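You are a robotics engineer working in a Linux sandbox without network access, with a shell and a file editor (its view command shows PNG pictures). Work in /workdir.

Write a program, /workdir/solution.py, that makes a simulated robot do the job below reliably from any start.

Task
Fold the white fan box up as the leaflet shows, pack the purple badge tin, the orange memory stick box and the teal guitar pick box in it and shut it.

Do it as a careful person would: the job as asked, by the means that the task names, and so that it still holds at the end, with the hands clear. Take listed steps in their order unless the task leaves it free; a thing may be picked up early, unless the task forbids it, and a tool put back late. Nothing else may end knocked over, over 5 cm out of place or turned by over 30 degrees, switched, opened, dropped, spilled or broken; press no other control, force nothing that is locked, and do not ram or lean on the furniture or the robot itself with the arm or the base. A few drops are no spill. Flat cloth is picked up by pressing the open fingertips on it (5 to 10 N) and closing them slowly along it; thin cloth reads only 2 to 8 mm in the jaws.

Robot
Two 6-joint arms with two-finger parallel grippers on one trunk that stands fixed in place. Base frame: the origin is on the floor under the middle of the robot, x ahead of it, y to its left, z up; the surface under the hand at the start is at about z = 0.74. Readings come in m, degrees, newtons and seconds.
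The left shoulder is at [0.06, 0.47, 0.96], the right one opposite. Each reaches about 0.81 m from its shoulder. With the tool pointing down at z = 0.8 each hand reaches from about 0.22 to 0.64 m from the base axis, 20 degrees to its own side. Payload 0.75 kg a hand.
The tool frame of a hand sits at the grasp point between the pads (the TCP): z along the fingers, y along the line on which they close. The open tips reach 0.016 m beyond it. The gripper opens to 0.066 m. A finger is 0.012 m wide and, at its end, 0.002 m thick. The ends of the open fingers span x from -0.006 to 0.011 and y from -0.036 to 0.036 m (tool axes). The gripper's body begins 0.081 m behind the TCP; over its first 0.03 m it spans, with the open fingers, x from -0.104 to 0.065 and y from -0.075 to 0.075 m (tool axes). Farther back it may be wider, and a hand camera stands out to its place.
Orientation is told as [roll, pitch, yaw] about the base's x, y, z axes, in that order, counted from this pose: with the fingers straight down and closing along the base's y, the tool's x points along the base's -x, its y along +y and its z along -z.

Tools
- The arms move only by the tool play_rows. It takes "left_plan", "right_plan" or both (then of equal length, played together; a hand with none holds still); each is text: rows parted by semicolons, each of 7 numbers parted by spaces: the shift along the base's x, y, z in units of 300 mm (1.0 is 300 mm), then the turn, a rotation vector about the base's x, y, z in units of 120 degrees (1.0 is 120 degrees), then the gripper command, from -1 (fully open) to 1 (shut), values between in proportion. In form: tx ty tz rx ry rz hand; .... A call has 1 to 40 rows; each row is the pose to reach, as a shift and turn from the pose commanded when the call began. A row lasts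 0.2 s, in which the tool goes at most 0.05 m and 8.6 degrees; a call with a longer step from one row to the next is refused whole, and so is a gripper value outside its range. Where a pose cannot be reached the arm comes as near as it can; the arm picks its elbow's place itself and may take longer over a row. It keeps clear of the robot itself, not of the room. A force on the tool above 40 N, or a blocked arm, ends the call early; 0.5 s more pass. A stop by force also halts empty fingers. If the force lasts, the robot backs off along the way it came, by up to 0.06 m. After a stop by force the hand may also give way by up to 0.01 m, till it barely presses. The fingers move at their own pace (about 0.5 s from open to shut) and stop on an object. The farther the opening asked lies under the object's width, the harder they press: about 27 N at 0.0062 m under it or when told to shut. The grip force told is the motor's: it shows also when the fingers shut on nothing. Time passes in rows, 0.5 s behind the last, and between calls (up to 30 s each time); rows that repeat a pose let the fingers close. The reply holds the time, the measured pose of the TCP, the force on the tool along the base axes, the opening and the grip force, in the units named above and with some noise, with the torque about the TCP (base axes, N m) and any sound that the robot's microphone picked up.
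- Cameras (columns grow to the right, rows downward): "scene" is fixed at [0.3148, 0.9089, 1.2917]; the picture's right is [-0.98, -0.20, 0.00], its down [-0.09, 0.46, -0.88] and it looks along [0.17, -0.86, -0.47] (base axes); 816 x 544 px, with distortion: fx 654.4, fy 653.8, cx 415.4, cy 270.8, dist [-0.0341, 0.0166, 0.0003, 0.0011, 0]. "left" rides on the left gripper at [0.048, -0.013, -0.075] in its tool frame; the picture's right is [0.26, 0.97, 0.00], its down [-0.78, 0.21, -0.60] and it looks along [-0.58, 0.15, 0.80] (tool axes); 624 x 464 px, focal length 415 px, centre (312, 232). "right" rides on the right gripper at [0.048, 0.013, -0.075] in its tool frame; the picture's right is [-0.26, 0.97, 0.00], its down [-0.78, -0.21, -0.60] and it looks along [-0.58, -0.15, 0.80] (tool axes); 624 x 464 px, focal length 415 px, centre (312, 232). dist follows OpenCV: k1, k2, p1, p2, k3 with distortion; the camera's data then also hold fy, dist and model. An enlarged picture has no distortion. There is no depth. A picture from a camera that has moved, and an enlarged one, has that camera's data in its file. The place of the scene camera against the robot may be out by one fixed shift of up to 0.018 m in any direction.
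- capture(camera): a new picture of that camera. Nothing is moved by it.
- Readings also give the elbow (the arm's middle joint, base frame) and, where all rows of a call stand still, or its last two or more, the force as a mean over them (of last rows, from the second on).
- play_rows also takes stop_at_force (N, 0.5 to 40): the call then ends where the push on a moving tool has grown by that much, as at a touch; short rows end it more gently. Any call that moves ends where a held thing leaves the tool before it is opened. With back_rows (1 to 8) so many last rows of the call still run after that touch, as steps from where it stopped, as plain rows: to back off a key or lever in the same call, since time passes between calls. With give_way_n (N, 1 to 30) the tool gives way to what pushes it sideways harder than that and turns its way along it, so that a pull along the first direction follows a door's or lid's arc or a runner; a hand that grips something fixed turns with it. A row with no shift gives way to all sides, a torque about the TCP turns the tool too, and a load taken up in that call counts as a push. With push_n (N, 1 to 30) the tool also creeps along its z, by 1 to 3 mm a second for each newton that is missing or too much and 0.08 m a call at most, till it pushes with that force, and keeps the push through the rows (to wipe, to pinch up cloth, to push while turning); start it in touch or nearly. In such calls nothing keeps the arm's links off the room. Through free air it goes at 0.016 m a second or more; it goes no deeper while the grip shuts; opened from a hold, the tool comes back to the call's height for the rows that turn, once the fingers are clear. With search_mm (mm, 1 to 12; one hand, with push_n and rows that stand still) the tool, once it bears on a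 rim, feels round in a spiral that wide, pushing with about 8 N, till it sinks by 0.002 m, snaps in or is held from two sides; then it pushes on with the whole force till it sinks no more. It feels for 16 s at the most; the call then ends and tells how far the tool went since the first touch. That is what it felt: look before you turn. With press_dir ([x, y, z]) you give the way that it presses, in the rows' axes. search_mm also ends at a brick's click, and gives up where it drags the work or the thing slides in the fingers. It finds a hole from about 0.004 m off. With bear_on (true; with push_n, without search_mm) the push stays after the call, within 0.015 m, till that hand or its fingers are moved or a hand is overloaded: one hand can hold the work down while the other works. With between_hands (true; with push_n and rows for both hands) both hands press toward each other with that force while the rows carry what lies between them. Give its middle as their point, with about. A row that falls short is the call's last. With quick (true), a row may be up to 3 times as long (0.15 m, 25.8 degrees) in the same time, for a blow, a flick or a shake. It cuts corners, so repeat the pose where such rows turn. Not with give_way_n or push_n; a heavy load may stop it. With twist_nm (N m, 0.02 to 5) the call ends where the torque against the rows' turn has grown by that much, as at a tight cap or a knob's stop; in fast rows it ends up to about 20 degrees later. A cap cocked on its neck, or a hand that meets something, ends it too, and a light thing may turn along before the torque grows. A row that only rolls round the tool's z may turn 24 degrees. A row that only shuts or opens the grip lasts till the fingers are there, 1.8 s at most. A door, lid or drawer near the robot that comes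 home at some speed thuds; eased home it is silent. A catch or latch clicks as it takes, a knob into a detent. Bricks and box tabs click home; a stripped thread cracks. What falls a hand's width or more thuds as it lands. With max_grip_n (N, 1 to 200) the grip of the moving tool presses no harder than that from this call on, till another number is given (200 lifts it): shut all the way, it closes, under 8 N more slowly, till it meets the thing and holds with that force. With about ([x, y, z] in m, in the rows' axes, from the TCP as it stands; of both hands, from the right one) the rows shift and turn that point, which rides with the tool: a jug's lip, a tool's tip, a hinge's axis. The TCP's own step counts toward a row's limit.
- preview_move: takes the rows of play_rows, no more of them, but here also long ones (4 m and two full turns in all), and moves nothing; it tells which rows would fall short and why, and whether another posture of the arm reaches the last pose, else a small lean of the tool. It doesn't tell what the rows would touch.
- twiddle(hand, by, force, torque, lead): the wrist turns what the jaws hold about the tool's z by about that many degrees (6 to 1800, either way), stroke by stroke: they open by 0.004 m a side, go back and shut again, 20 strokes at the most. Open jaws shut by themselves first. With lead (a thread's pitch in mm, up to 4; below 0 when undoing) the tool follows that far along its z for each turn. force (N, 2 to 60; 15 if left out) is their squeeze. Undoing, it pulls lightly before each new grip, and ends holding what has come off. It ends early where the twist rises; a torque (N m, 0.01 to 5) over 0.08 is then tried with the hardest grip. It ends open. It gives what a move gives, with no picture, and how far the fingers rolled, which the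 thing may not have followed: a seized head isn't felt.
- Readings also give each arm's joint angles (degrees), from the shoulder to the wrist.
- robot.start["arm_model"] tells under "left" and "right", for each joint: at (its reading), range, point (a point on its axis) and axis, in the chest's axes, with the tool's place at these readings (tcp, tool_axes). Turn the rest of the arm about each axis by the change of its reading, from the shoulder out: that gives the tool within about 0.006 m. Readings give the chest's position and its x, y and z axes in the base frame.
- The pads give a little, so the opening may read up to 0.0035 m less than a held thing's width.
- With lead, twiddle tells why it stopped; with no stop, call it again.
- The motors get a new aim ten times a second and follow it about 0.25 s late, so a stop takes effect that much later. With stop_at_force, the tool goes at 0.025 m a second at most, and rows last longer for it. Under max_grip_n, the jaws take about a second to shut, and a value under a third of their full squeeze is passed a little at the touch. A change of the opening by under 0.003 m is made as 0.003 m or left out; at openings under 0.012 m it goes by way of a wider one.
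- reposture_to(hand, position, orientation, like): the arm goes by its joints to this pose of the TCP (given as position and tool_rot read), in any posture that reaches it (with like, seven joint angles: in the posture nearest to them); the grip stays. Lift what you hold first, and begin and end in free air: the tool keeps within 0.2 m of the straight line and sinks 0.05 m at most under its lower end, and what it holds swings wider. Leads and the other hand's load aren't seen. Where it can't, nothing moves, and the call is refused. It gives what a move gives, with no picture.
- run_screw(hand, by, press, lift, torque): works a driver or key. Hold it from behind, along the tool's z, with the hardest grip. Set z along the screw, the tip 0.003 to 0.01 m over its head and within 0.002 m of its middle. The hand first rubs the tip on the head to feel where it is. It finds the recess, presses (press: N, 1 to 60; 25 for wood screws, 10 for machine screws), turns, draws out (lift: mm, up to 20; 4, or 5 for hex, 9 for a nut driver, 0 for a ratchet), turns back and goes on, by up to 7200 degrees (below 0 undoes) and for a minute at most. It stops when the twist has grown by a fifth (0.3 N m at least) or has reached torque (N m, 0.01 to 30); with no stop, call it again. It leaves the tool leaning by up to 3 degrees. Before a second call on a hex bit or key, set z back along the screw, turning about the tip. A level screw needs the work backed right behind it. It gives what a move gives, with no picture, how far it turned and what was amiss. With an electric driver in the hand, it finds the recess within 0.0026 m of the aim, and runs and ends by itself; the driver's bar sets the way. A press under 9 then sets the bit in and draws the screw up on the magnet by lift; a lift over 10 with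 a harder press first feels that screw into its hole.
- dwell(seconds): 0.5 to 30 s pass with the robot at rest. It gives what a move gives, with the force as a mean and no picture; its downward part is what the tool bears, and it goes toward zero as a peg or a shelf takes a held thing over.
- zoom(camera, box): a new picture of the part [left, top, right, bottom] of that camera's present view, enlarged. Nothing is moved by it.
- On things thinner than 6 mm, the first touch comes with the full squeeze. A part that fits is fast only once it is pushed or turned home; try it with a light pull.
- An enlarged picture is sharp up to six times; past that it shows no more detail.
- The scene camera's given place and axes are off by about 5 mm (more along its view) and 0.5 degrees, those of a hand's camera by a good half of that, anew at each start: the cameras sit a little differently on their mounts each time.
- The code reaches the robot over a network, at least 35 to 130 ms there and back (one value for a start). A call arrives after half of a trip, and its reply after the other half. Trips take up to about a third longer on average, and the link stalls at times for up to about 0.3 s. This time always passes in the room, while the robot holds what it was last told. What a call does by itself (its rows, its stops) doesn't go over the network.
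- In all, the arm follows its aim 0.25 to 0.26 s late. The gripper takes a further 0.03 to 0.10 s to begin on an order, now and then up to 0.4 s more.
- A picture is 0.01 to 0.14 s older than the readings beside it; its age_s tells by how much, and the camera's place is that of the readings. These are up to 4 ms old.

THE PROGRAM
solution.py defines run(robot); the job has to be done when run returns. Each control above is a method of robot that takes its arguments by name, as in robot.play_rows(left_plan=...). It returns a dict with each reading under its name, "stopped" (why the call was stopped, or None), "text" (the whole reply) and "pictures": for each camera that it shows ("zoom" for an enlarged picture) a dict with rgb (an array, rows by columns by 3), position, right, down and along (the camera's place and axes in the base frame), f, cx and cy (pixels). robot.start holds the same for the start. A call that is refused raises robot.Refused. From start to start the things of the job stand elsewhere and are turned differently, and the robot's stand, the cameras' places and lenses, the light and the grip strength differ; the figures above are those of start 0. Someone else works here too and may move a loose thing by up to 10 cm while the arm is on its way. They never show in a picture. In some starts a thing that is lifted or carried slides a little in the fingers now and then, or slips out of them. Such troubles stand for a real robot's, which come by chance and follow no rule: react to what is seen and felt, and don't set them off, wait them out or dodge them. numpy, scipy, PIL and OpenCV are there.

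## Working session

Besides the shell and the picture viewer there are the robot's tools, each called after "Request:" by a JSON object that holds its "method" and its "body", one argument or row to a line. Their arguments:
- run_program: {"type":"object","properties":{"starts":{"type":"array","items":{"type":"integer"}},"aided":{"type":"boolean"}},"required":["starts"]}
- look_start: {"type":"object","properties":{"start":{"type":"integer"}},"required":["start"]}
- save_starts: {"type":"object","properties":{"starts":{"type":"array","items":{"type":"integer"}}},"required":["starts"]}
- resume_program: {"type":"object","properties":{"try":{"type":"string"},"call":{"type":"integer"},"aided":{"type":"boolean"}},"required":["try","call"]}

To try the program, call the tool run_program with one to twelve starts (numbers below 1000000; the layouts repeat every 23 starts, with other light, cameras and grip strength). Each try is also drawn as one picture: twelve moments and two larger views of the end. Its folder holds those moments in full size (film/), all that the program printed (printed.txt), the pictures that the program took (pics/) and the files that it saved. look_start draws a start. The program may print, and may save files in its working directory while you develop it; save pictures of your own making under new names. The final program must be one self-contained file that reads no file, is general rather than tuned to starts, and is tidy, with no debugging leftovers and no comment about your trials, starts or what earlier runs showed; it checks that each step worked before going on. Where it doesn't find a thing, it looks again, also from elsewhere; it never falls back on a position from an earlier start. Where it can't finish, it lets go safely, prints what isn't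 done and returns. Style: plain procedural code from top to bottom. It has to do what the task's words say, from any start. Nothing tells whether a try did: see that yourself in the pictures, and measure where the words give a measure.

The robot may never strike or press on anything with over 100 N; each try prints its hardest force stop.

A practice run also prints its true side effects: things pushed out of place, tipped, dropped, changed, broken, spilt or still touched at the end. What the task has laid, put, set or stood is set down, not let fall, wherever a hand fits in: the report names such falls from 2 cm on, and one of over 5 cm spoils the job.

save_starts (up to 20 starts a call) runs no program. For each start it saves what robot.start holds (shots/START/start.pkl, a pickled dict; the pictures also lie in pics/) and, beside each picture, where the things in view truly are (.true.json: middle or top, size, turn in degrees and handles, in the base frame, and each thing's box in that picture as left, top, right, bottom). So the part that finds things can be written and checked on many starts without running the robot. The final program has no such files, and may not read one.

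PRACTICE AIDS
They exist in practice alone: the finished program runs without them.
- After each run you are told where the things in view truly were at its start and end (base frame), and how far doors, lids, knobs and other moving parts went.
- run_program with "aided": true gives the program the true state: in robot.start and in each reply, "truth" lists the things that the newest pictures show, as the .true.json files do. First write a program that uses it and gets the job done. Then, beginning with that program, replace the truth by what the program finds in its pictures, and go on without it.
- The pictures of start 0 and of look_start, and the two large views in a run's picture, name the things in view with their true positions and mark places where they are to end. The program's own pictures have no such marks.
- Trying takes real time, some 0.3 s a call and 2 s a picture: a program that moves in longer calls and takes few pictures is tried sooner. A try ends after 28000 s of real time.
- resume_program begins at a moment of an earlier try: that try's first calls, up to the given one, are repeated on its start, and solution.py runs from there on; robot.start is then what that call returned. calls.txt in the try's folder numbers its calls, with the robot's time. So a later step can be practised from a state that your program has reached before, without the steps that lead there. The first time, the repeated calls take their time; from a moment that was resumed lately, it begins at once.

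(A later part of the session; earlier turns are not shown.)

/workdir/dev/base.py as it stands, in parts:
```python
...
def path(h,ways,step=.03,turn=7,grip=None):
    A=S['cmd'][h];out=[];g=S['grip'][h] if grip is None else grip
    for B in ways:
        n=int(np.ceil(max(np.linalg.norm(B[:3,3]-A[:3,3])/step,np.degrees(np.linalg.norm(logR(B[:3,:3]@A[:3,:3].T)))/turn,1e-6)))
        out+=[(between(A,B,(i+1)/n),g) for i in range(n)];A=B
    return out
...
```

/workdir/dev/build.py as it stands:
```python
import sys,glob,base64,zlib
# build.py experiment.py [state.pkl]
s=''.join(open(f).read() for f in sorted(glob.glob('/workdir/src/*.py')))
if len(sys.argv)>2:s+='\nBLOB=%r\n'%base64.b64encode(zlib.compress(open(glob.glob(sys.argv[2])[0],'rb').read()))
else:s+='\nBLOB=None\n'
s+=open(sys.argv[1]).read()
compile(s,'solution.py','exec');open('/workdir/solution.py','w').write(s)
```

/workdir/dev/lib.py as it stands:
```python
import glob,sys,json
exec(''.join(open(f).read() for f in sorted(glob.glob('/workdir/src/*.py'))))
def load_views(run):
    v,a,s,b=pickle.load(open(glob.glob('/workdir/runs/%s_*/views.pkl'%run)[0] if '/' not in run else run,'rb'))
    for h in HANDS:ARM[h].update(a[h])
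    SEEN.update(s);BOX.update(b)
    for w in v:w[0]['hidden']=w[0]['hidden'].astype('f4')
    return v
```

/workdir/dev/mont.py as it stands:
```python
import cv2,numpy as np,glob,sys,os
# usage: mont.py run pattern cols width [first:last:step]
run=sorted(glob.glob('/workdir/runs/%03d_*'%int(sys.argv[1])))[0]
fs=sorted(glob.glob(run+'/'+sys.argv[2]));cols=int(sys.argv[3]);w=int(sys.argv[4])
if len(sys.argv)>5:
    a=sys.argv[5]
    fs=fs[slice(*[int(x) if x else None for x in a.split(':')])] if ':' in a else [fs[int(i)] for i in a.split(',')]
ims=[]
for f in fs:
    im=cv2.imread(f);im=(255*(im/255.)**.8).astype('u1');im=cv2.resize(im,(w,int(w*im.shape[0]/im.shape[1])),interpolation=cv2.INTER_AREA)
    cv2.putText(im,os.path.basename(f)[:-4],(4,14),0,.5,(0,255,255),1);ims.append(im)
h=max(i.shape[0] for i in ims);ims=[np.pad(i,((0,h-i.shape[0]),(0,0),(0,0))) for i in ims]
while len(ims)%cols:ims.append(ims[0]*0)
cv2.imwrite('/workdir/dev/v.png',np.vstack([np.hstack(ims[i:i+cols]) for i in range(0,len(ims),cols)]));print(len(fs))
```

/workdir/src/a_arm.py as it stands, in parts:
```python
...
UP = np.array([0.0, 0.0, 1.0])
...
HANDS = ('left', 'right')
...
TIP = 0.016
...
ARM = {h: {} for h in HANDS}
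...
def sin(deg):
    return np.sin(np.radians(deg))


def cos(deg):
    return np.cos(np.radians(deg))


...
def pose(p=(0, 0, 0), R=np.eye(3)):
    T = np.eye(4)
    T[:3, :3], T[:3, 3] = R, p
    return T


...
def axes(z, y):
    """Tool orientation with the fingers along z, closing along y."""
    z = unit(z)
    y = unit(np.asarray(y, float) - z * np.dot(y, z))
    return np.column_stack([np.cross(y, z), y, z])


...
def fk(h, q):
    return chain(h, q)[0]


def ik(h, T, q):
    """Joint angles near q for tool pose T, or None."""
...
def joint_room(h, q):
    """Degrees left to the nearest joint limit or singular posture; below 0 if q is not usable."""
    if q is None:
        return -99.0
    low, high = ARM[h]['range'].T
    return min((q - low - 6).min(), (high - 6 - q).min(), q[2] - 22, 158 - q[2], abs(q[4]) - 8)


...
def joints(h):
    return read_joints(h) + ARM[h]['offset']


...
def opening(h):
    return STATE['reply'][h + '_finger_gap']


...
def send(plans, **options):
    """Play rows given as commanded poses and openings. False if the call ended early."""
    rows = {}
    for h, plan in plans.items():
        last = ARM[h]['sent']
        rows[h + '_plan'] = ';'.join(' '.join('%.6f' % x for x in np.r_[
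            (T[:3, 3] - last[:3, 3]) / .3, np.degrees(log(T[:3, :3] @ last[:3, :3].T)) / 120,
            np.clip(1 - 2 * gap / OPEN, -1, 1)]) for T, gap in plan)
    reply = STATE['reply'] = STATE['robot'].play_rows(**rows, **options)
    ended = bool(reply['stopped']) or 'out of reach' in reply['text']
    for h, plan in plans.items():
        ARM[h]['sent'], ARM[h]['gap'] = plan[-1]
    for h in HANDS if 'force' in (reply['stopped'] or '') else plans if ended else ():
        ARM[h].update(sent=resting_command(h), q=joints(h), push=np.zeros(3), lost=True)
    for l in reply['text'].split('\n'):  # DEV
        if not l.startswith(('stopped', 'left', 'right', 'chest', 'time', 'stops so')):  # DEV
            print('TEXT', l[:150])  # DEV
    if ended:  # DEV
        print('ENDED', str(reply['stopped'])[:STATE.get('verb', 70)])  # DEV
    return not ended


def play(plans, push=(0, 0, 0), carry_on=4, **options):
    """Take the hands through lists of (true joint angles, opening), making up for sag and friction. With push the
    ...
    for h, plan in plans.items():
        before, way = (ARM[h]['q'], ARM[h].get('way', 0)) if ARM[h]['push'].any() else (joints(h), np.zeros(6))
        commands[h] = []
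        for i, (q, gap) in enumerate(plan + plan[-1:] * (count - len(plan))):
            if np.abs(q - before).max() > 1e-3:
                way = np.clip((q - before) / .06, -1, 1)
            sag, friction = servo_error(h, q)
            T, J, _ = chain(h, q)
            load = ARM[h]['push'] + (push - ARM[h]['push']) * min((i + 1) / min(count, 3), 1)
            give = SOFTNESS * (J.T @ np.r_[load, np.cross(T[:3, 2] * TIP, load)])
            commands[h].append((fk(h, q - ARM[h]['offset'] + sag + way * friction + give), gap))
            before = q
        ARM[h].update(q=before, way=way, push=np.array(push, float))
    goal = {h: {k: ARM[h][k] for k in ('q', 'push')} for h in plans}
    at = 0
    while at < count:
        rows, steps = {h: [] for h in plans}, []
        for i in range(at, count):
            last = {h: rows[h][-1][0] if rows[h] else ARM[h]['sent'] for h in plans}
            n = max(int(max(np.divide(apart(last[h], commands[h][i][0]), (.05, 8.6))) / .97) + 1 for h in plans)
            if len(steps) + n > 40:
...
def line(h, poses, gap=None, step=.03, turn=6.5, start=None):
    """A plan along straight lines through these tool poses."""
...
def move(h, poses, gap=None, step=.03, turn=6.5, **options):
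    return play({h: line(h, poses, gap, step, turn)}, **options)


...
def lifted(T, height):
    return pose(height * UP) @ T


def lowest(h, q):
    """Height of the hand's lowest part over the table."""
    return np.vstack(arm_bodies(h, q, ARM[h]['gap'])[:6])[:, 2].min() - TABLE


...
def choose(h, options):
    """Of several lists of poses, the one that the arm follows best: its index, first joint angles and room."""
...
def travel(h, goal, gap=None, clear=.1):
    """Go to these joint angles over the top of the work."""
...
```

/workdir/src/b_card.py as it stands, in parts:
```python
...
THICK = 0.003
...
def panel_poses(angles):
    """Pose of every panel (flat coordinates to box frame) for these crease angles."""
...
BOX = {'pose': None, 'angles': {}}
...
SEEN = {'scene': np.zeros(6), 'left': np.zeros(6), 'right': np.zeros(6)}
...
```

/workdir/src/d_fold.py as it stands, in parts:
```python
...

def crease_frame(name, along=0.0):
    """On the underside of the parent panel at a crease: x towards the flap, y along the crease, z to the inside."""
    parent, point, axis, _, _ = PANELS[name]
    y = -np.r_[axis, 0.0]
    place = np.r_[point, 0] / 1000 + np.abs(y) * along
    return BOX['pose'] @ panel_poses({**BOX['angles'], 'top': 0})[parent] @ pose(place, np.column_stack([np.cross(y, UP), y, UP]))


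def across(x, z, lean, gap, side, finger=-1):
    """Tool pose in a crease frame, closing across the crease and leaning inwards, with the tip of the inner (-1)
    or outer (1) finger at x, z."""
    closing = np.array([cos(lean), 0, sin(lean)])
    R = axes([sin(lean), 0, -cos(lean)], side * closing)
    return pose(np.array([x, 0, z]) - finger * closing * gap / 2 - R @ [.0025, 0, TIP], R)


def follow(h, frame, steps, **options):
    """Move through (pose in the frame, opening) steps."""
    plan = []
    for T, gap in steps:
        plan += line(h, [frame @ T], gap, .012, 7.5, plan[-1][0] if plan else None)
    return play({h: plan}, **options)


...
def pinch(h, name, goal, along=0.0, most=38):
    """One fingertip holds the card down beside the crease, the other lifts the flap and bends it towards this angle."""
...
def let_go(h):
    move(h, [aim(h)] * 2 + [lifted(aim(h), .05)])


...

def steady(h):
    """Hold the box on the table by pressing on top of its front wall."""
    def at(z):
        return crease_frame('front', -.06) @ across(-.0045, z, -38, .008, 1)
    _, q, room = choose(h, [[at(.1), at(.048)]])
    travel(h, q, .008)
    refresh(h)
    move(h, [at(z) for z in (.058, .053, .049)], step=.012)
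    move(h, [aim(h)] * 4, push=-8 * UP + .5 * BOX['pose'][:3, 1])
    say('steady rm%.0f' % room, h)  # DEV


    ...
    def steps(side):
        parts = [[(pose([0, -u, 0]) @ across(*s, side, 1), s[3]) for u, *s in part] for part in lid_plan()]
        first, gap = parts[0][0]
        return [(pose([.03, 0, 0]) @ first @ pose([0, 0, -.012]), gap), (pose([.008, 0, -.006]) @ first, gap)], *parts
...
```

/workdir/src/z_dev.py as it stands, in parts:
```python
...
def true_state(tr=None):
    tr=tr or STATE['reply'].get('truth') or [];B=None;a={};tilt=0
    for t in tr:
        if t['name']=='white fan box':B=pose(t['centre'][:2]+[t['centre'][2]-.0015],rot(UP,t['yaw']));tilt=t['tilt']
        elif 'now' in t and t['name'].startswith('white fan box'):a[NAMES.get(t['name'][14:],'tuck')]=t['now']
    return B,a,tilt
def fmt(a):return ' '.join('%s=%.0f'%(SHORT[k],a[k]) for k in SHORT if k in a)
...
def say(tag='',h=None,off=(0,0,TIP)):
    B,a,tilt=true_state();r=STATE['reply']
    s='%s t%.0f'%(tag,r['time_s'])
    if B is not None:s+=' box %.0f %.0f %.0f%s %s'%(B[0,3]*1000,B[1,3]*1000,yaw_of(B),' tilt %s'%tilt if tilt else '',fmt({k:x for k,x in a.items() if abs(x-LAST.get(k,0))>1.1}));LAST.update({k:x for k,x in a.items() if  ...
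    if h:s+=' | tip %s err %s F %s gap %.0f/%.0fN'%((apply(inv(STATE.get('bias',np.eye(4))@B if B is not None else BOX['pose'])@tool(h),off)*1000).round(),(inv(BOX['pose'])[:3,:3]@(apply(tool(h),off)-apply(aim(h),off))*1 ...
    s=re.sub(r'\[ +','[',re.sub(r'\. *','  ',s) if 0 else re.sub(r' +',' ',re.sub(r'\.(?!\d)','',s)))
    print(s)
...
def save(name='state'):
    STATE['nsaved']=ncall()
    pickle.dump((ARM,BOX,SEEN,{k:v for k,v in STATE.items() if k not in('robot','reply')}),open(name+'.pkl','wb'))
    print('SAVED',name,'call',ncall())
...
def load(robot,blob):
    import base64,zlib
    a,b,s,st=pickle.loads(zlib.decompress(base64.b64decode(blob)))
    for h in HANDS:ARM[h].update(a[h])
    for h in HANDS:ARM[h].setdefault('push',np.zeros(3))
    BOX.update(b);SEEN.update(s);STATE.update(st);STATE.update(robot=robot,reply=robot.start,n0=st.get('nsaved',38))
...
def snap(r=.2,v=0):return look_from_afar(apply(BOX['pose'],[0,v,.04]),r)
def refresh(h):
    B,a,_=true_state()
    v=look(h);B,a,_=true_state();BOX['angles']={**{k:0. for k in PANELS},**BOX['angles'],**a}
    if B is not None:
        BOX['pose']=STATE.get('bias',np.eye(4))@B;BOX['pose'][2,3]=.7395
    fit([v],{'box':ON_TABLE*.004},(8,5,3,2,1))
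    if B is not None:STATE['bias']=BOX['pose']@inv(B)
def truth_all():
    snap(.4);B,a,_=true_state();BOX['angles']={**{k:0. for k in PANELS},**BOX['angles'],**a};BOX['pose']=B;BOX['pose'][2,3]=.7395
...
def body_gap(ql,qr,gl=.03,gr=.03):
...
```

Request:
{"method": "resume_program", "body": {
  "try": "runs/061_start19",
  "call": 458,
  "aided": true
}}

```text
start 19: the program ran to its end; ended at 724 s after 40 calls; force stops 0; side effects: fan box lid is still touched; fan box flap is still touched; picture: runs/062_start19/film.png
truly, at the start (base frame, m): white fan box middle [0.355, 0.093, 0.741], turned -80.0 degrees; purple badge tin middle [0.318, -0.175, 0.758], turned -101.0 degrees; white fan box inside top [0.357, 0.094, 0.743], turned -80.0 degrees; orange memory stick box middle [0.382, -0.223, 0.757], turned -120.0 degrees; teal guitar pick box middle [0.46, -0.239, 0.757], turned -104.0 degrees; white fan box front wall middle [0.265, 0.078, 0.741], turned to -0.0 degrees (shut 90.0, open 0.0); white fan box left side middle [0.337, 0.201, 0.741], turned to 0.0 degrees (shut 90.0, open 0.0); white fan box back wall middle [0.446, 0.109, 0.741], turned to -0.0 degrees (shut 90.0, open 0.0); white fan box wall top middle [0.239, 0.074, 0.741], turned to -0.0 degrees (shut 90.0, open 0.0); white fan box left front ear middle [0.244, 0.185, 0.741], turned to -0.0 degrees (shut 90.0, open 0.0); white fan box right side middle [0.373, -0.014, 0.741], turned to 0.0 degrees (shut 90.0, open 0.0); white fan box inner wall middle [0.214, 0.069, 0.741], turned to -0.0 degrees (shut 90.0, open 0.0); white fan box left back ear middle [0.427, 0.216, 0.741], turned to 0.0 degrees (shut 90.0, open 0.0); brown goods board middle [0.386,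 -0.214, 0.744], turned -113.0 degrees; white fan box right front ear middle [0.28, -0.03, 0.741], turned to -0.0 degrees (shut 90.0, open 0.0); white fan box right back ear middle [0.463, 0.001, 0.741], turned to 0.0 degrees (shut 90.0, open 0.0)
truly, at the end (base frame, m): white fan box middle [0.412, 0.185, 0.742], turned -31.0 degrees; purple badge tin middle [0.318, -0.175, 0.758], turned -101.0 degrees; white fan box inside top [0.412, 0.187, 0.743], turned -31.0 degrees; orange memory stick box middle [0.382, -0.223, 0.757], turned -120.0 degrees; teal guitar pick box middle [0.46, -0.239, 0.757], turned -104.0 degrees; white fan box lid flap middle [0.381, 0.134, 0.843], turned to 24.1 degrees (shut 90.0, open 0.0); white fan box right lid wing middle [0.485, 0.149, 0.8], turned to 91.7 degrees (shut 90.0, open 0.0); white fan box wall top middle [0.378, 0.128, 0.787], turned to 88.2 degrees (shut 90.0, open 0.0); white fan box lid middle [0.42, 0.199, 0.814], turned to 70.2 degrees (shut 90.0, open 0.0); white fan box right front ear middle [0.428, 0.099, 0.764], turned to 89.6 degrees (shut 90.0, open 0.0); white fan box inner wall middle [0.38, 0.132, 0.765], turned to 90.8 degrees (shut 90.0, open 0.0); white fan box front wall middle [0.376, 0.125, 0.764], turned to 89.3 degrees (shut 90.0, open 0.0); white fan box right side middle [0.486, 0.141, 0.764], turned to 89.1 degrees (shut 90.0, open 0.0); white fan box right back ear middle [0.498, 0.21, 0.764], turned to 89.1 degrees (shut 90.0, open 0.0); white fan box left lid wing middle [0.345, 0.232, 0.8], turned to 92.1 degrees (shut 90.0, open 0.0); white fan box back wall middle [0.448, 0.247, 0.764], turned to 83.9 degrees (shut 90.0, open 0.0)
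truly, parts that move: white fan box front wall turns from 90 (shut) to 0 (open) degrees: -0 at the start, -0 to 90 on the way, 89.3 at the end; white fan box left side turns from 90 (shut) to 0 (open) degrees: 0 at the start, 0 to 89.8 on the way, 89.1 at the end; white fan box back wall turns from 90 (shut) to 0 (open) degrees: -0 at the start, -0 to 90.6 on the way, 83.9 at the end; white fan box wall top turns from 90 (shut) to 0 (open) degrees: -0 at the start, -0 to 88.4 on the way, 88.2 at the end; white fan box left front ear turns from 90 (shut) to 0 (open) degrees: -0 at the start, -0 to -0 on the way, -0 at the end; white fan box right side turns from 90 (shut) to 0 (open) degrees: 0 at the start, 0 to 89.1 on the way, 89.1 at the end; white fan box inner wall turns from 90 (shut) to 0 (open) degrees: -0 at the start, -0 to 90.8 on the way, 90.8 at the end; white fan box left back ear turns from 90 (shut) to 0 (open) degrees: 0 at the start, 0 to 90.1 on the way, 90.1 at the end
steady rm13 t680 box 393 180 -18 sL=90 sR=89 beL=83 F=90 T=88 I=91 wL=94 wR=93 tk=48 | tip [-63 -68 50] err [0 1 3] F [1 3 18] gap 6/0N
lifted rm19 gap 6 t691 box 394 180 -19 beL=87 beR=87 B=56 Lid=41 tk=47 | tip [1 65 176] err [0 2 -3] F [-7 6 0] gap 2/33N
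up t695 box 393 180 -18 beL=83 B=22 Lid=16
SAVED s0 call 474
lid rm19 side 1 gap 153 t705 box 393 180 -19 beL=87 B=60 Lid=34 | tip [-22 89 85] err [-3 4 -3] F [-5 1 3] gap 0/26N
lid rm19 side 1 gap 104 t707 box 393 180 -19 beL=90 beR=90 B=91 Lid=39 | tip [-18 43 80] err [0 4 -1] F [4 3 -1] gap 0/26N
lid rm19 side 1 gap 90 t708 box 393 180 -19 Lid=56 | tip [-18 35 71] err [0 4 0] F [5 3 -2] gap 0/26N
lid rm19 side 1 gap 58 t712 box 398 174 -23 feR=90 Lid=57 tk=40 | tip [45 2 90] err [-1 4 -3] F [-8 2 1] gap 63/0N
SAVED s1 call 484
lid gap 22 t714 box 398 174 -23 Lid=71 tk=22 | tip [48 -6 103] err [1 -7 9] F [-8 3 15] gap 47/0N
lid gap 13 t715 box 398 174 -23 Lid=73 tk=16 | tip [50 -17 107] err [2 -14 20] F [-13 5 24] gap 38/0N
lid gap 14 t717 box 412 200 -27 Lid=80 wL=92 wR=92 tk=36 | tip [46 -37 72] err [-1 -2 -3] F [-10 5 1] gap 36/0N
lid gap 14 t718 box 412 200 -27 Lid=82 tk=38 | tip [45 -38 62] err [-2 -0 -2] F [11 -5 -2] gap 39/0N
lid gap 26 t720 box 414 194 -28 Lid=88 tk=6 | tip [45 -35 51] err [1 -0 4] F [1 2 11] gap 50/0N
SAVED s2 call 494
free t724 box 412 185 -31 B=84 Lid=70 tk=24 | tip [50 -47 100] err [2 0 -1] F [4 -1 -3] gap 50/0N
end t724 box 412 185 -31 
SAVED state call 498
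```

```bash
cd /workdir && python3 dev/mont.py 062 'pics/*zoom*.png' 4 480 1:13
```

```text
12
```

View /workdir/dev/v.png

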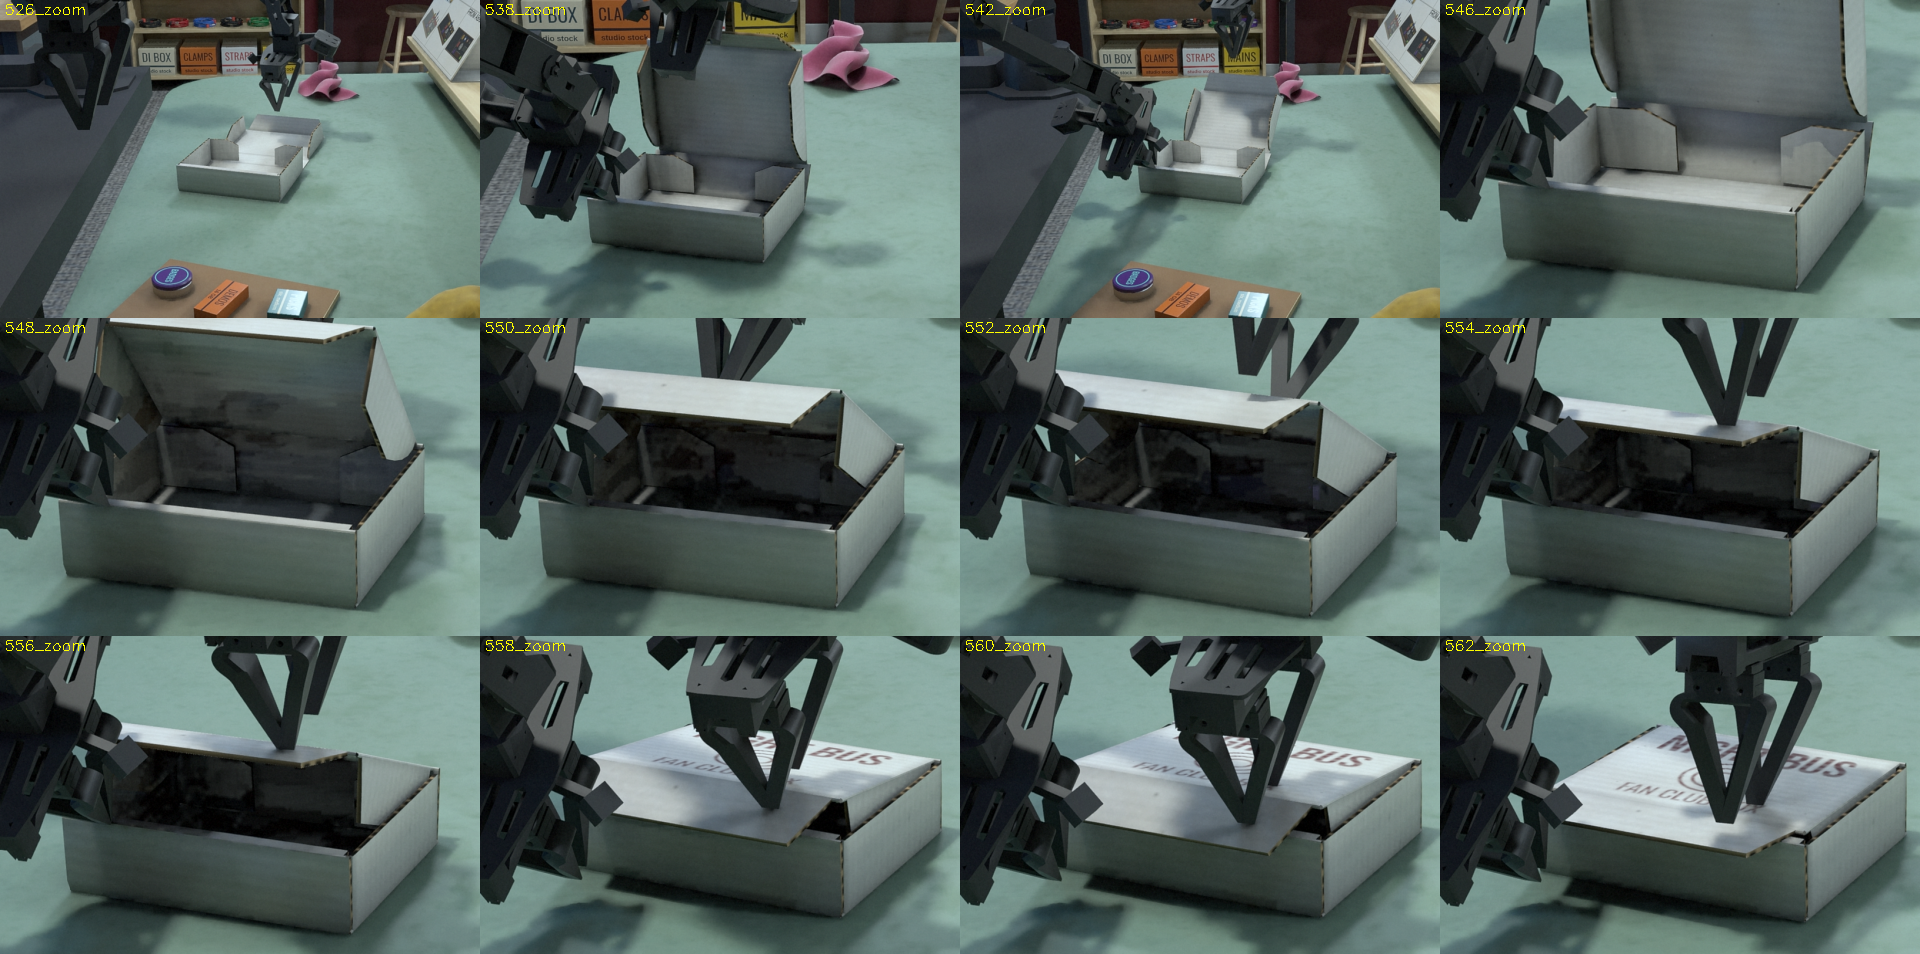

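```bash
cd /workdir && python3 - <<'E'
s=open('src/a_arm.py').read()
s=s.replace("""    for h, plan in plans.items():
        before, way =""","""    for h, plan in plans.items():
        press = np.array(push.get(h, (0, 0, 0)) if isinstance(push, dict) else push, float)
        before, way =""")
s=s.replace("load = ARM[h]['push'] + (push - ARM[h]['push'])","load = ARM[h]['push'] + (press - ARM[h]['push'])").replace("way=way, push=np.array(push, float))","way=way, push=press)")
open('src/a_arm.py','w').write(s)
s=open('src/d_fold.py').read()
s=s.replace('''def follow(h, frame, steps, **options):
    """Move through (pose in the frame, opening) steps."""
    plan = []
    for T, gap in steps:
        plan += line(h, [frame @ T], gap, .012, 7.5, plan[-1][0] if plan else None)
    return play({h: plan}, **options)
''','''def path(h, frame, steps):
    """A plan through (pose in the frame, opening) steps."""
    plan = []
    for T, gap in steps:
        plan += line(h, [frame @ T], gap, .012, 7.5, plan[-1][0] if plan else None)
    return plan


def follow(h, frame, steps, **options):
    return play({h: path(h, frame, steps)}, **options)
''')
i=s.index('def steady(h):')
s=s[:i]+'''def from_front(x, z, gap=0):
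    """In the back crease's frame: the right hand's pose with its upper fingertip at x, z, and its opening."""
    return across(x, z, 38, gap, -1, 1), gap


def steady():
    """Hold the box with the right hand: one fingertip on top of the front wall, the other before it."""
    way = [from_front(-.1335, z, .008) for z in (.1, .058, .053, .049)]
    _, q, room = choose('right', [[crease_frame('back', LID_LINE) @ T for T, _ in way]])
    travel('right', q, .008)
    refresh('right')
    frame = crease_frame('back', LID_LINE)
    follow('right', frame, way[1:])
    follow('right', frame, way[-1:] * 4, push=-8 * UP + .5 * frame[:3, 0])
    say('steady rm%.0f' % room, 'right')  # DEV


def lift_poses(goal, side, up=0.0):
    bent = BOX['angles']['tuck']
    tuck = BOX['pose'] @ panel_poses({**BOX['angles'], 'back': goal * .6, 'lid': goal * .4, 'tuck': bent - goal * .15})['tuck']
    return tuck @ pose([.04, .262 + up, THICK / 2], axes([0, -1, 0], [0, 0, side])) @ pose([-.0025, 0, -TIP])


def lift_lid(goal=88):
    """Take the lid up by its tuck, so that it stays raised and a finger gets behind it."""
    h, at = 'left', lift_poses
    angles = np.linspace(BOX['angles']['back'] + BOX['angles']['lid'], goal, 8)
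    i, q, room = choose(h, [[at(angles[0], side, .04)] + [at(a, side) for a in angles] for side in (1, -1)])
    side = (1, -1)[i]
    travel(h, q, .03, .07)
    refresh(h)
    move(h, [at(angles[0], side)], step=.012)
    move(h, [at(angles[0], side)] * 3, 0, max_grip_n=200)
    move(h, [at(a, side) for a in angles] + [at(goal, side)], step=.02)
    snap(.25, .08); say('lifted rm%.0f gap %.0f' % (room, 1000 * body_gap(joints('left'), joints('right'))), h)  # DEV
    rest = .6 * (goal - 24)
    move(h, [at(a, side) for a in np.linspace(goal, rest, 5)], step=.02)
    move(h, [at(rest, side)] * 2 + [at(rest, side, .04)], .024)


def on_lid(back, lid, down, tuck=None):
    """In the back crease's frame: a point on the outside of the lid, or of the tuck, this far from the crease between them."""
    def way(a):
        return np.array([cos(a), sin(a)])
    corner = np.array([0, THICK / 2]) + .0452 * way(back) + .1281 * way(back + lid)
    slope = back + lid + (tuck or 0)
    return corner + (down if tuck else -down) * way(slope) + THICK / 2 * way(slope - 90)


def from_behind(lid, side, clear=0.0):
    """The left hand's pose and opening with one fingertip on the lid and the other behind the upright back wall."""
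    x, z = on_lid(90, lid, .074)
    return across(x, z, -np.degrees(np.arccos((THICK / 2 + clear - x) / .062)), .062, side), .062


def raising_plan(side):
    """The upper fingertip gets under the lid's end, pushes the lid upright, slides down it and presses the back wall home."""
    tips = []
    for back, lid in np.linspace((BOX['angles']['back'], BOX['angles']['lid']), (66, 24), 5):
        steep = max(back + lid, 60)
        tips.append(on_lid(back, lid, 0) - .02 * np.array([cos(steep), sin(steep)]))
    tips = [tips[0] + [.04, .007], tips[0] + [.008, -.006]] + tips + [on_lid(68, 24, .05), on_lid(70, 25, .074), on_lid(80, 35, .074)]
    return [(across(*tip, -55, .062, side), .062) for tip in tips] + [from_behind(lid, side, .005) for lid in (44, 50)]


def shut_lid():
    frame = crease_frame('back', LID_LINE)
    i, q, room = choose('left', [[frame @ T for T, _ in raising_plan(side) + [from_behind(90, side)]] for side in (1, -1)])
    side = (1, -1)[i]
    tip = lambda: (0, -side * opening('left') / 2, TIP)  # DEV
    travel('left', ik('left', lifted(fk('left', q), .06), q), .062, .16)
    refresh('left')
    frame = crease_frame('back', LID_LINE)
    back = frame[:3, 0]
    follow('left', frame, raising_plan(side), max_grip_n=200)
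    snap(.14, 0); say('lid rm%.0f side %d' % (room, side), 'left', tip())  # DEV
    follow('right', frame, [from_front(x, z, gap) for x, z, gap in ((-.1335, .049, .008), (-.1335, .05, .008), (-.138, .053, .008), (-.145, .05, 0), (-.143, .04, 0))])
    follow('left', frame, [from_behind(lid, side, clear) for lid, clear in ((55, .004), (60, .002), (63, 0), (63, 0))], push=-UP - back)
    snap(.14, 0); say('lid', 'left', tip()); save('s1')  # DEV
    bent = BOX['angles']['tuck']
    x, z = on_lid(90, 63, .023, bent)
    follow('right', frame, [from_front(*p) for p in ((-.16, .055), (x - .026, z - .002), (x - .008, z + .007))])
    snap(.14, 0); say('at tuck', 'right')  # DEV
    follow('right', frame, [from_front(*on_lid(90, 63, .023, a)) for a in np.linspace(bent, 108, 7)], push=2 * back)
    snap(.14, 0); say('turned', 'right')  # DEV
    lids = np.r_[np.linspace(63, 76.5, 7), 76.5]
    play({'left': path('left', frame, [from_behind(lid, side) for lid in lids]),
          'right': path('right', frame, [from_front(*on_lid(90, lid, .023, np.interp(lid, (70, 77), (108, 104)))) for lid in lids])},
         push={'left': -UP - back, 'right': 3 * back})
    snap(.14, 0); say('in', 'right'); say('', 'left', tip())  # DEV
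    follow('right', frame, [from_front(x, z) for x, z in ((-.13, .055), (-.145, .06), (-.15, .09))])
    follow('left', frame, [from_behind(lid, side, .003) for lid in (80, 84, 88, 90, 90)], push=-3 * UP)
    snap(.14, 0); say('down', 'left', tip()); save('s2')  # DEV
    follow('left', frame, [from_behind(90, side, .004)] * 2 + [(pose([.01, 0, z]) @ from_behind(90, side)[0], .062) for z in (.01, .07)])
    snap(.14, 0); say('free', 'left')  # DEV
    follow('right', frame, [from_front(-.112, z) for z in (.08, .06, .052, .048, .048)], push=-5 * UP)
    snap(.14, 0); say('pressed', 'right')  # DEV
    let_go('right')
    snap(.14, 0); say('free', 'right')  # DEV
'''
s=s.replace("def crease_frame(","LID_LINE = -.025  # where along the box both hands work on the lid\n\n\ndef crease_frame(",1)
open('src/d_fold.py','w').write(s)
E
cat > dev/t.py <<'E'
exec(open('dev/lib.py').read())
a,b,s,st=pickle.load(open('runs/061_start19/s3.pkl','rb'))
for h in HANDS:ARM[h].update(a[h])
BOX.update(b);SEEN.update(s);BOX['angles']['tuck']=66
f=crease_frame('back',LID_LINE)
i,qr,room=choose('right',[[f@from_front(-.1335,.049,.008)[0]]]);print(i,room,fk('right',qr)[:3,0]@BOX['pose'][:3,:3])
for side in (1,-1):
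  P=[lift_poses(a,side) for a in np.linspace(0,88,8)]
  try:i,q,room=choose('left',[P])
  except Stuck:print('no',side);continue
  print(side,room)
  for T in P:
    q=ik('left',T,q);print(round(joint_room('left',q)),round(1000*body_gap(q,qr,0,0)),(fk('left',q)[:3,0]@BOX['pose'][:3,0]).round(),end='; ')
BOX['angles'].update(back=24,lid=14)
for side in (1,-1):
  P=raising_plan(side)+[from_behind(l,side) for l in (63,76,90)]
  try:i,q,room=choose('left',[[f@T for T,_ in P]])
  except Stuck:print('no',side);continue
  print(side,room)
  q2=ik('right',f@from_front(-.112,.06)[0],qr)
  for T,_ in P:
    q=ik('left',f@T,q);print(round(joint_room('left',q)),round(1000*body_gap(q,q2,.062,0)),round(1000*lowest('left',q)),end='; ')
print([round(joint_room('right',ik('right',f@from_front(*p)[0],qr))) for p in ((-.143,.04),(-.16,.055),(-.16,.095),(-.118,.083),(-.112,.048))])
E
python3 dev/t.py
```

```text
0 14.122268450455607 [ 1. -0.  0.]
no 1
-1 21.667895729671017
22 291 -1.0; 30 261 -1.0; 36 228 -1.0; 39 193 -1.0; 40 155 -1.0; 37 114 -1.0; 32 72 -1.0; 22 28 -1.0; 1 20.241143244093195
20 284 33; 21 251 20; 22 243 26; 27 224 54; 32 199 75; 35 167 89; 37 135 96; 34 136 67; 30 127 43; 30 102 41; 34 77 39; 36 72 39; 36 63 32; 37 57 28; 36 55 18; -1 13.71397383306089
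21 284 33; 21 251 20; 23 243 26; 28 224 54; 33 199 75; 36 167 89; 35 135 96; 34 136 67; 31 127 43; 31 102 41; 35 77 39; 29 72 39; 27 63 32; 18 57 28; 14 55 18; [13, 12, 16, 14, 9]
```

```bash
cd /workdir && cat > dev/e21.py <<'E'
def main(robot):
    h='left';truth_all()
    pinch(h,'tuck',104,most=34);truth_all();say('tuck');save('s3')
    steady();lift_lid();truth_all();say('up');save('s0')
    shut_lid();truth_all();say('end')
E
python3 dev/build.py dev/e21.py 'runs/061_*/s3.pkl'
```

```text
(no output)
```

Request:
{"method": "resume_program", "body": {
  "try": "runs/061_start19",
  "call": 458,
  "aided": true
}}

```text
start 19: the program ran to its end; ended at 740 s after 49 calls; force stops 0; side effects: none; picture: runs/063_start19/film.png
truly, at the start (base frame, m): white fan box middle [0.355, 0.093, 0.741], turned -80.0 degrees; purple badge tin middle [0.318, -0.175, 0.758], turned -101.0 degrees; white fan box inside top [0.357, 0.094, 0.743], turned -80.0 degrees; orange memory stick box middle [0.382, -0.223, 0.757], turned -120.0 degrees; teal guitar pick box middle [0.46, -0.239, 0.757], turned -104.0 degrees; white fan box front wall middle [0.265, 0.078, 0.741], turned to -0.0 degrees (shut 90.0, open 0.0); white fan box left side middle [0.337, 0.201, 0.741], turned to 0.0 degrees (shut 90.0, open 0.0); white fan box back wall middle [0.446, 0.109, 0.741], turned to -0.0 degrees (shut 90.0, open 0.0); white fan box wall top middle [0.239, 0.074, 0.741], turned to -0.0 degrees (shut 90.0, open 0.0); white fan box left front ear middle [0.244, 0.185, 0.741], turned to -0.0 degrees (shut 90.0, open 0.0); white fan box right side middle [0.373, -0.014, 0.741], turned to 0.0 degrees (shut 90.0, open 0.0); white fan box inner wall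 middle [0.214, 0.069, 0.741], turned to -0.0 degrees (shut 90.0, open 0.0); white fan box left back ear middle [0.427, 0.216, 0.741], turned to 0.0 degrees (shut 90.0, open 0.0); brown goods board middle [0.386, -0.214, 0.744], turned -113.0 degrees; white fan box right front ear middle [0.28, -0.03, 0.741], turned to -0.0 degrees (shut 90.0, open 0.0); white fan box right back ear middle [0.463, 0.001, 0.741], turned to 0.0 degrees (shut 90.0, open 0.0)
truly, at the end (base frame, m): white fan box middle [0.396, 0.183, 0.741], turned -19.0 degrees; purple badge tin middle [0.318, -0.175, 0.758], turned -101.0 degrees; orange memory stick box middle [0.382, -0.223, 0.757], turned -120.0 degrees; teal guitar pick box middle [0.46, -0.239, 0.757], turned -104.0 degrees; white fan box wall top middle [0.374, 0.121, 0.787], turned to 88.5 degrees (shut 90.0, open 0.0); white fan box lid middle [0.398, 0.19, 0.783], turned to 95.5 degrees (shut 90.0, open 0.0); white fan box inner wall middle [0.375, 0.125, 0.765], turned to 90.6 degrees (shut 90.0, open 0.0); white fan box front wall middle [0.373, 0.118, 0.764], turned to 89.3 degrees (shut 90.0, open 0.0); white fan box lid flap middle [0.377, 0.129, 0.762], turned to 84.1 degrees (shut 90.0, open 0.0); white fan box back wall middle [0.418, 0.25, 0.764], turned to 87.4 degrees (shut 90.0, open 0.0); white fan box left side middle [0.314, 0.212, 0.764], turned to 89.7 degrees (shut 90.0, open 0.0); white fan box right front ear middle [0.429, 0.102, 0.764], turned to 89.6 degrees (shut 90.0, open 0.0); white fan box right lid wing middle [0.474, 0.162, 0.766], turned to 92.8 degrees (shut 90.0, open 0.0); white fan box right side middle [0.477, 0.155, 0.764], turned to 89.7 degrees (shut 90.0, open 0.0); brown goods board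 middle [0.386, -0.214, 0.744], turned -113.0 degrees
truly, parts that move: white fan box front wall turns from 90 (shut) to 0 (open) degrees: -0 at the start, -0 to 90.5 on the way, 89.3 at the end; white fan box left side turns from 90 (shut) to 0 (open) degrees: 0 at the start, 0 to 89.8 on the way, 89.7 at the end; white fan box back wall turns from 90 (shut) to 0 (open) degrees: -0 at the start, -0 to 90.6 on the way, 87.4 at the end; white fan box wall top turns from 90 (shut) to 0 (open) degrees: -0 at the start, -0 to 88.6 on the way, 88.5 at the end; white fan box left front ear turns from 90 (shut) to 0 (open) degrees: -0 at the start, -0 to -0 on the way, -0 at the end; white fan box right side turns from 90 (shut) to 0 (open) degrees: 0 at the start, 0 to 89.7 on the way, 89.7 at the end; white fan box inner wall turns from 90 (shut) to 0 (open) degrees: -0 at the start, -0 to 90.6 on the way, 90.6 at the end; white fan box left back ear turns from 90 (shut) to 0 (open) degrees: 0 at the start, 0 to 91.2 on the way, 89.5 at the end
tk 48>104 rm25 an33 (46/2) t678 box 393 179 -18 sL=90 sR=89 beL=83 beR=83 F=89 T=88 wL=94 wR=93 tk=122 | tip [-1 208 3] err [-2 -4 -1] F [-11 1 26] gap 31/0N
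tuck t683 box 393 176 -18 tk=63
SAVED s3 call 469
steady rm14 t693 box 394 178 -18 F=90 | tip [-27 -69 49] err [0 1 2] F [-1 -5 15] gap 6/0N
lifted rm21 gap 35 t703 box 395 179 -19 beL=86 beR=86 B=46 Lid=45 tk=48 | tip [41 88 175] err [1 2 -5] F [-10 6 2] gap 2/33N
up t707 box 394 179 -18 beL=83 beR=84 F=89 B=18 Lid=18 tk=57
SAVED s0 call 484
lid rm19 side 1 t719 box 394 179 -18 feR=90 beL=90 beR=90 I=90 B=91 Lid=48 | tip [-23 32 82] err [-0 3 -0] F [6 3 -2] gap 62/0N
lid t722 box 394 180 -18 Lid=63 | tip [-23 23 72] err [-1 2 -1] F [-0 2 4] gap 62/0N
SAVED s1 call 491
at tuck t724 box 394 179 -18 | tip [-29 -75 98] err [-1 -1 -4] F [-2 -9 1] gap 0/25N
turned t727 box 394 180 -19 B=88 Lid=67 tk=112 | tip [-26 -53 79] err [0 -1 -4] F [-1 -14 3] gap 0/26N
in t729 box 394 181 -19 B=87 Lid=81 tk=105 | tip [-26 -59 51] err [0 -0 -3] F [0 -0 3] gap 0/26N
 t729 box 394 181 -19 | tip [-23 19 60] err [-1 4 -1] F [1 4 -2] gap 62/0N
down t733 box 393 178 -19 beL=91 beR=91 B=89 Lid=94 tk=86 | tip [-23 15 46] err [-1 -1 -3] F [-2 1 6] gap 62/0N
SAVED s2 call 500
free t736 box 393 178 -19 beL=89 beR=89 B=87 | tip [-24 54 102] err [-1 1 -2] F [0 0 -5] gap 62/0N
pressed t738 box 395 183 -19 Lid=96 tk=84 | tip [-28 -50 43] err [-1 -2 -5] F [-2 -12 13] gap 0/25N
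free t740 box 396 183 -19 | tip [-28 -48 98] err [-1 -0 -0] F [2 11 -3] gap 0/25N
end t740 box 396 183 -19 
SAVED state call 507
```

```bash
cd /workdir && python3 dev/mont.py 063 'pics/*zoom*.png' 4 480 2:14
```

```text
12
```

View /workdir/dev/v.png

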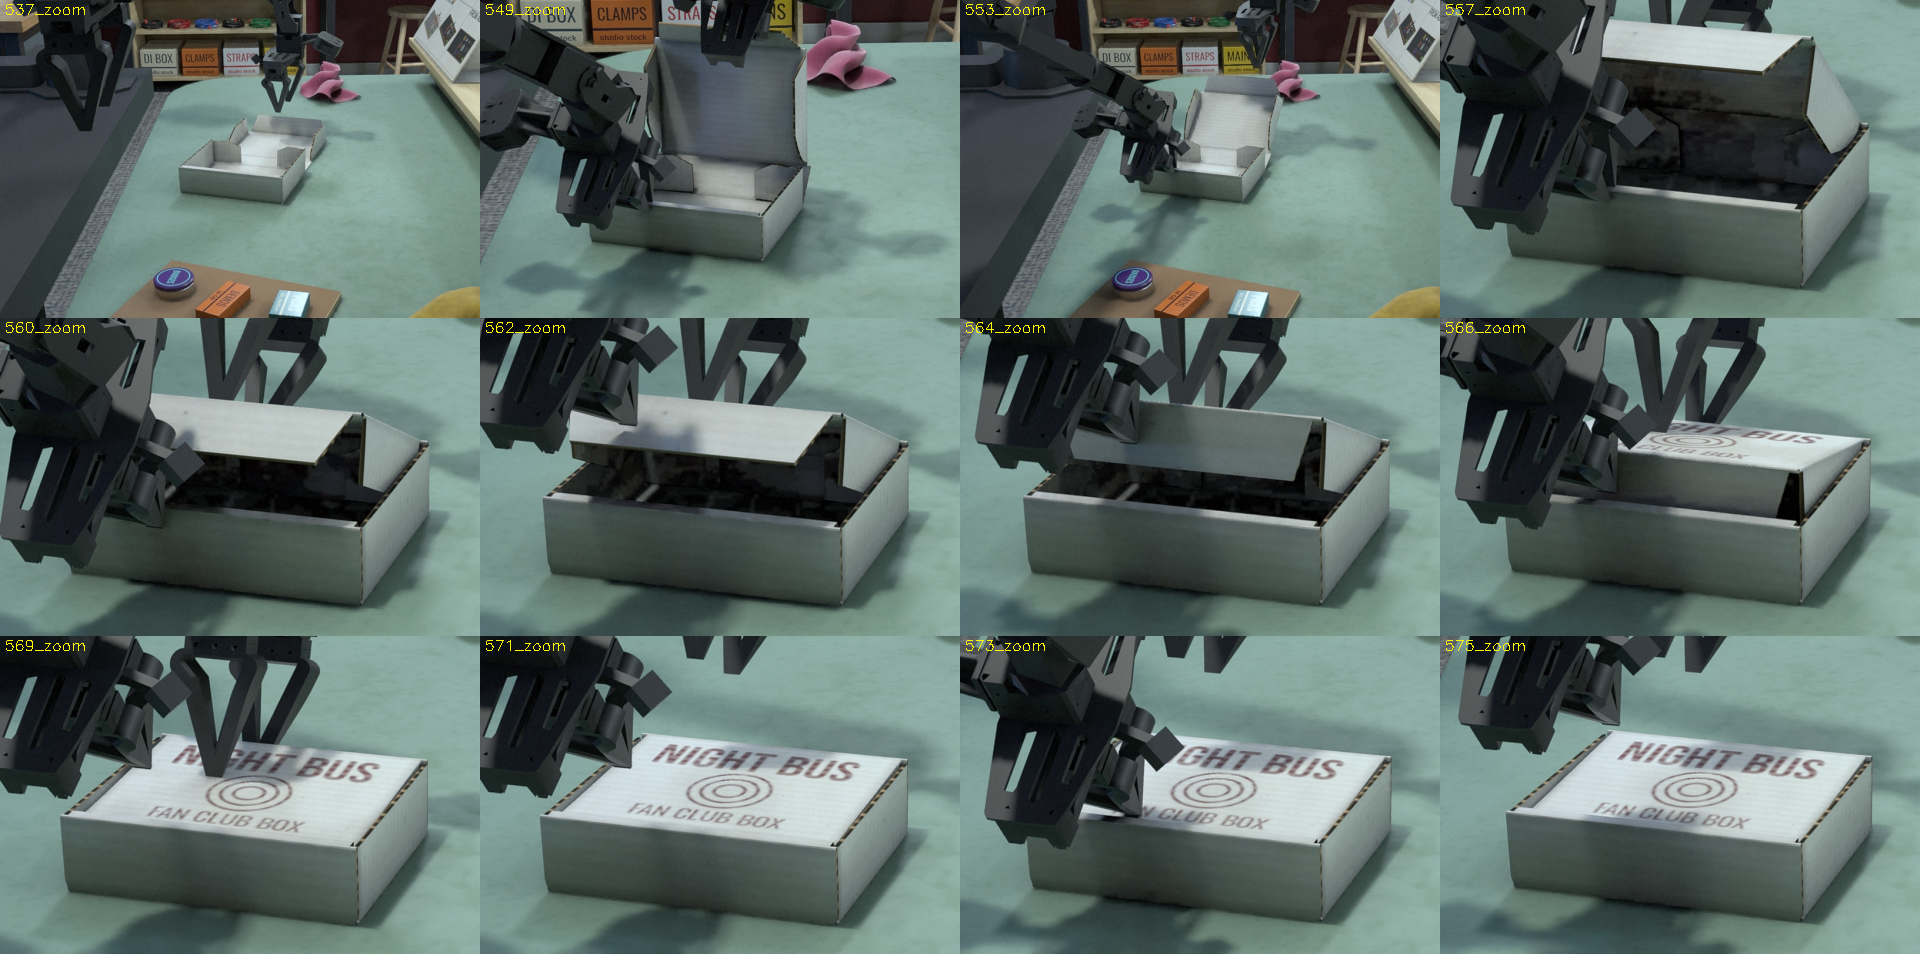

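```bash
cd /workdir && cp -r src dev/src_063 && cat dev/e5.py dev/e9.py dev/e12.py dev/e13.py dev/e15.py dev/e17.py | cut -c1-220; cat > dev/t.py <<'E'
exec(open('dev/lib.py').read())
for f in sorted(glob.glob('runs/*/views.pkl'))[15:]:
    v=pickle.load(open(f,'rb'))[0]
    a=true_state(v[-1][3])[1] if v else {}
    print(f[5:8],''.join(w[0]['camera'][0] for w in v),fmt({k:x for k,x in a.items() if abs(x-v[0][1].get(k,0))>5})[:60] if v else '')
E
python3 dev/t.py
```

```text
def run(robot):
    set_up(robot);BOX['pose']=true_state()[0]
    STATE['scene']={k:(np.zeros(v.shape,'u1') if k=='rgb' else v) for k,v in robot.start['pictures']['scene'].items()}
    for h in HANDS:resync(h);say('resync',h)
    park={h:postures(h,pose([.3,s*.35,1.05],DOWN))[0] for h,s in (('left',1),('right',-1))}
    play({h:swing(h,park[h]) for h in HANDS})
    for h in HANDS:
        v=calibrate(h);overlay(v[-1],h);play({h:swing(h,park[h])})
    v=snap(.3,.05);print(fit([v],{'scene':[.012]*3+[.01]*3},(25,18,12,8,5,3,2,1.5,1))['share'],SEEN['scene']*1000);overlay(v,'scene')
    say('cal');print(BOX['pose'][:3,3]*1000,yaw_of(BOX['pose']));save();save_views()
    h='left'
    for u,v in ((0,0),(-.05,.15)):
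        R=BOX['pose'][:3,:3]@axes(-UP,[-1,0,0])
        P=lambda z:pose(apply(BOX['pose'],[u,v,z+TIP]),R)
        move(h,[P(.05)],0)
        for z in (.015,.008,.006,.005,.004,.003,.002,.001,0,.003,.005,.01):
            move(h,[P(z)],step=.01);say('z%.0f'%(z*1000),h)
            if z>.007:settle(h);say('  settled',h)
def main(robot):
    h='left';truth_all()
    for n in ('sideL','sideR'):
      for i in range(6):
        if BOX['angles'][n]>85:break
        pinch(h,n,165,most=42 if BOX['angles'][n]>50 else 38);truth_all()
    say('now')
def keep():
    if ARM['right'].get('lost'):let_go('right');hold('right',0,.255,35,90)
def main(robot):
    h='left';rewind(220);BOX['angles'].update(top=0,inner=0,front=0);truth_all()
    for i in range(6):
        if BOX['angles']['top']+BOX['angles']['inner']>52:break
        pinch(h,'inner',106,most=40);truth_all()
    say('  rest');save('s0')
    for i in range(5):
        if BOX['angles']['front']>40:break
        pinch(h,'front',95);truth_all()
    keep();say('now');save('s1')
    roll_front(h);truth_all();say('now')
def keep():
    if ARM['right'].get('lost'):let_go('right');hold('right',0,.255,35,90)
def main(robot):
    h='left';truth_all()
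    for i in range(4):
        if BOX['angles']['front']>33:break
        pinch(h,'front',76);truth_all()
    keep();say('now');save('s0')
    roll_front(h);truth_all();say('now')
def main(robot):
    h='left';truth_all();say('start')
    for i in range(3):
        if BOX['angles']['top']>55:break
        bend_strip(h);truth_all();say('rest');save('s%d'%i)
def main(robot):
    h='left';frame=crease_frame('front');side=np.sign((inv(frame)@tool(h))[0,1])
    tip = lambda: (0, -side * opening(h) / 2, TIP)
    for lean in (8,11,14,17,20,24):
        follow(h, frame, [(across(-.0085, .018, lean, .011, side), 0)]*2, push=-8 * UP);say('tw%d'%lean,h,tip())
    follow(h, frame, [(across(-.0085 - (gap - .012) / 2, z, lean, gap, side), gap) for z, lean, gap in
                      ((.018, 24, .014), (.018, 22, .018),(.019, 12, .024), (.02, 0, .04), (.02, 0, .06), (.09, 0, .06))])
    truth_all();say('open')
030 slsssssssssss F=36 I=74
031 slsssssssssss F=23 I=82
032 slsssssssssss I=86
033 sllsllsllsllsllsllsllsllsllsllsllslls sL=84 sR=86 feL=-10 feR=-11 beL=-10 beR=-11
034 slsslslslslsllsllsllsllsllsllsllslsssssssssss feL=83 feR=83 T=10 I=23
035 sllsllsllsllsllsllsllsllsllslsssssssssss F=52 I=116
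036 sslsssssssssss sL=88 feL=90 feR=90 F=90 T=40 I=124 tk=10
037 slssssssss F=51 T=17
038 sllsllsllsllsllsllslsssssssssss F=52 I=70
039 sllsllsllsllsllslssssssssssss F=20 T=7 I=18 Lid=-16 tk=20
040 slssssssssssssss I=61
041 slsssssssssssssss 
042 sllsllsllslsssssssssssssss F=61 I=30 Lid=-10 tk=17
043 slssssssssssss F=57 T=24
044 sllsllsllslssssssssssssss F=54 T=47
045 slssssssssssssss F=59 T=21 I=71
046 slssssssssssssss F=58 T=26 I=73
047 ssssssssss F=54 T=47 I=63
048 sssssssss sL=88 feL=90 feR=90 F=90 T=73 I=106
049 ssssssssssss F=61 T=31
050 slssssssssss F=52 T=29 I=68
051 sllsssssss T=27 I=49
052 sllsllslls T=47
053 sllsllsllslssssss F=52 I=62
054 slssss sL=89 feL=90 feR=90 F=89 T=88 I=91
055 s sL=89 feL=90 feR=90 F=90 T=78 I=100
056 slsllsllsllsllsllsllslsllsllslls wL=94 wR=93 tk=92
057 srlsslsssssssss B=42 Lid=38 tk=104
058 srlsslssssssss beR=89 B=80 Lid=55
059 srlsslssssssss beR=89 B=81 Lid=63
060 slsllsllsrlsslssssssss beR=168 Lid=113 wL=102 wR=102 tk=72
061 slsllsllsrlsslsssssssssss B=33 Lid=55 wL=85 tk=48
062 srlsslsssssssssss beR=89 B=84 Lid=70 tk=24
063 sllsrlsslssssssssss beL=90 beR=90 B=87 Lid=96 tk=84
```

```bash
cd /workdir && cat > dev/t.py <<'E'
exec(open('dev/lib.py').read())
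ims=[]
for run,idx in (('033',(1,2,7,8,13,14)),('034',(1,5)),('038',(4,5)),('052',(4,5)),('053',(7,10)),('054',(1,)),('056',(1,9,10,22,27)),('063',(4,5,8))):
    v=load_views(run)
    for i in idx:
        im=v[i][0]['rgb'][...,::-1].copy();cv2.putText(im,'%s:%d'%(run,i),(5,25),0,.9,(0,255,255),2);ims.append(cv2.resize(im,(312,232),interpolation=cv2.INTER_AREA))
ims+=[ims[0]*0]*(24-len(ims))
cv2.imwrite('dev/v.png',np.vstack([np.hstack(ims[i:i+6]) for i in range(0,24,6)]))
E
python3 dev/t.py
```

```text
(no output)
```

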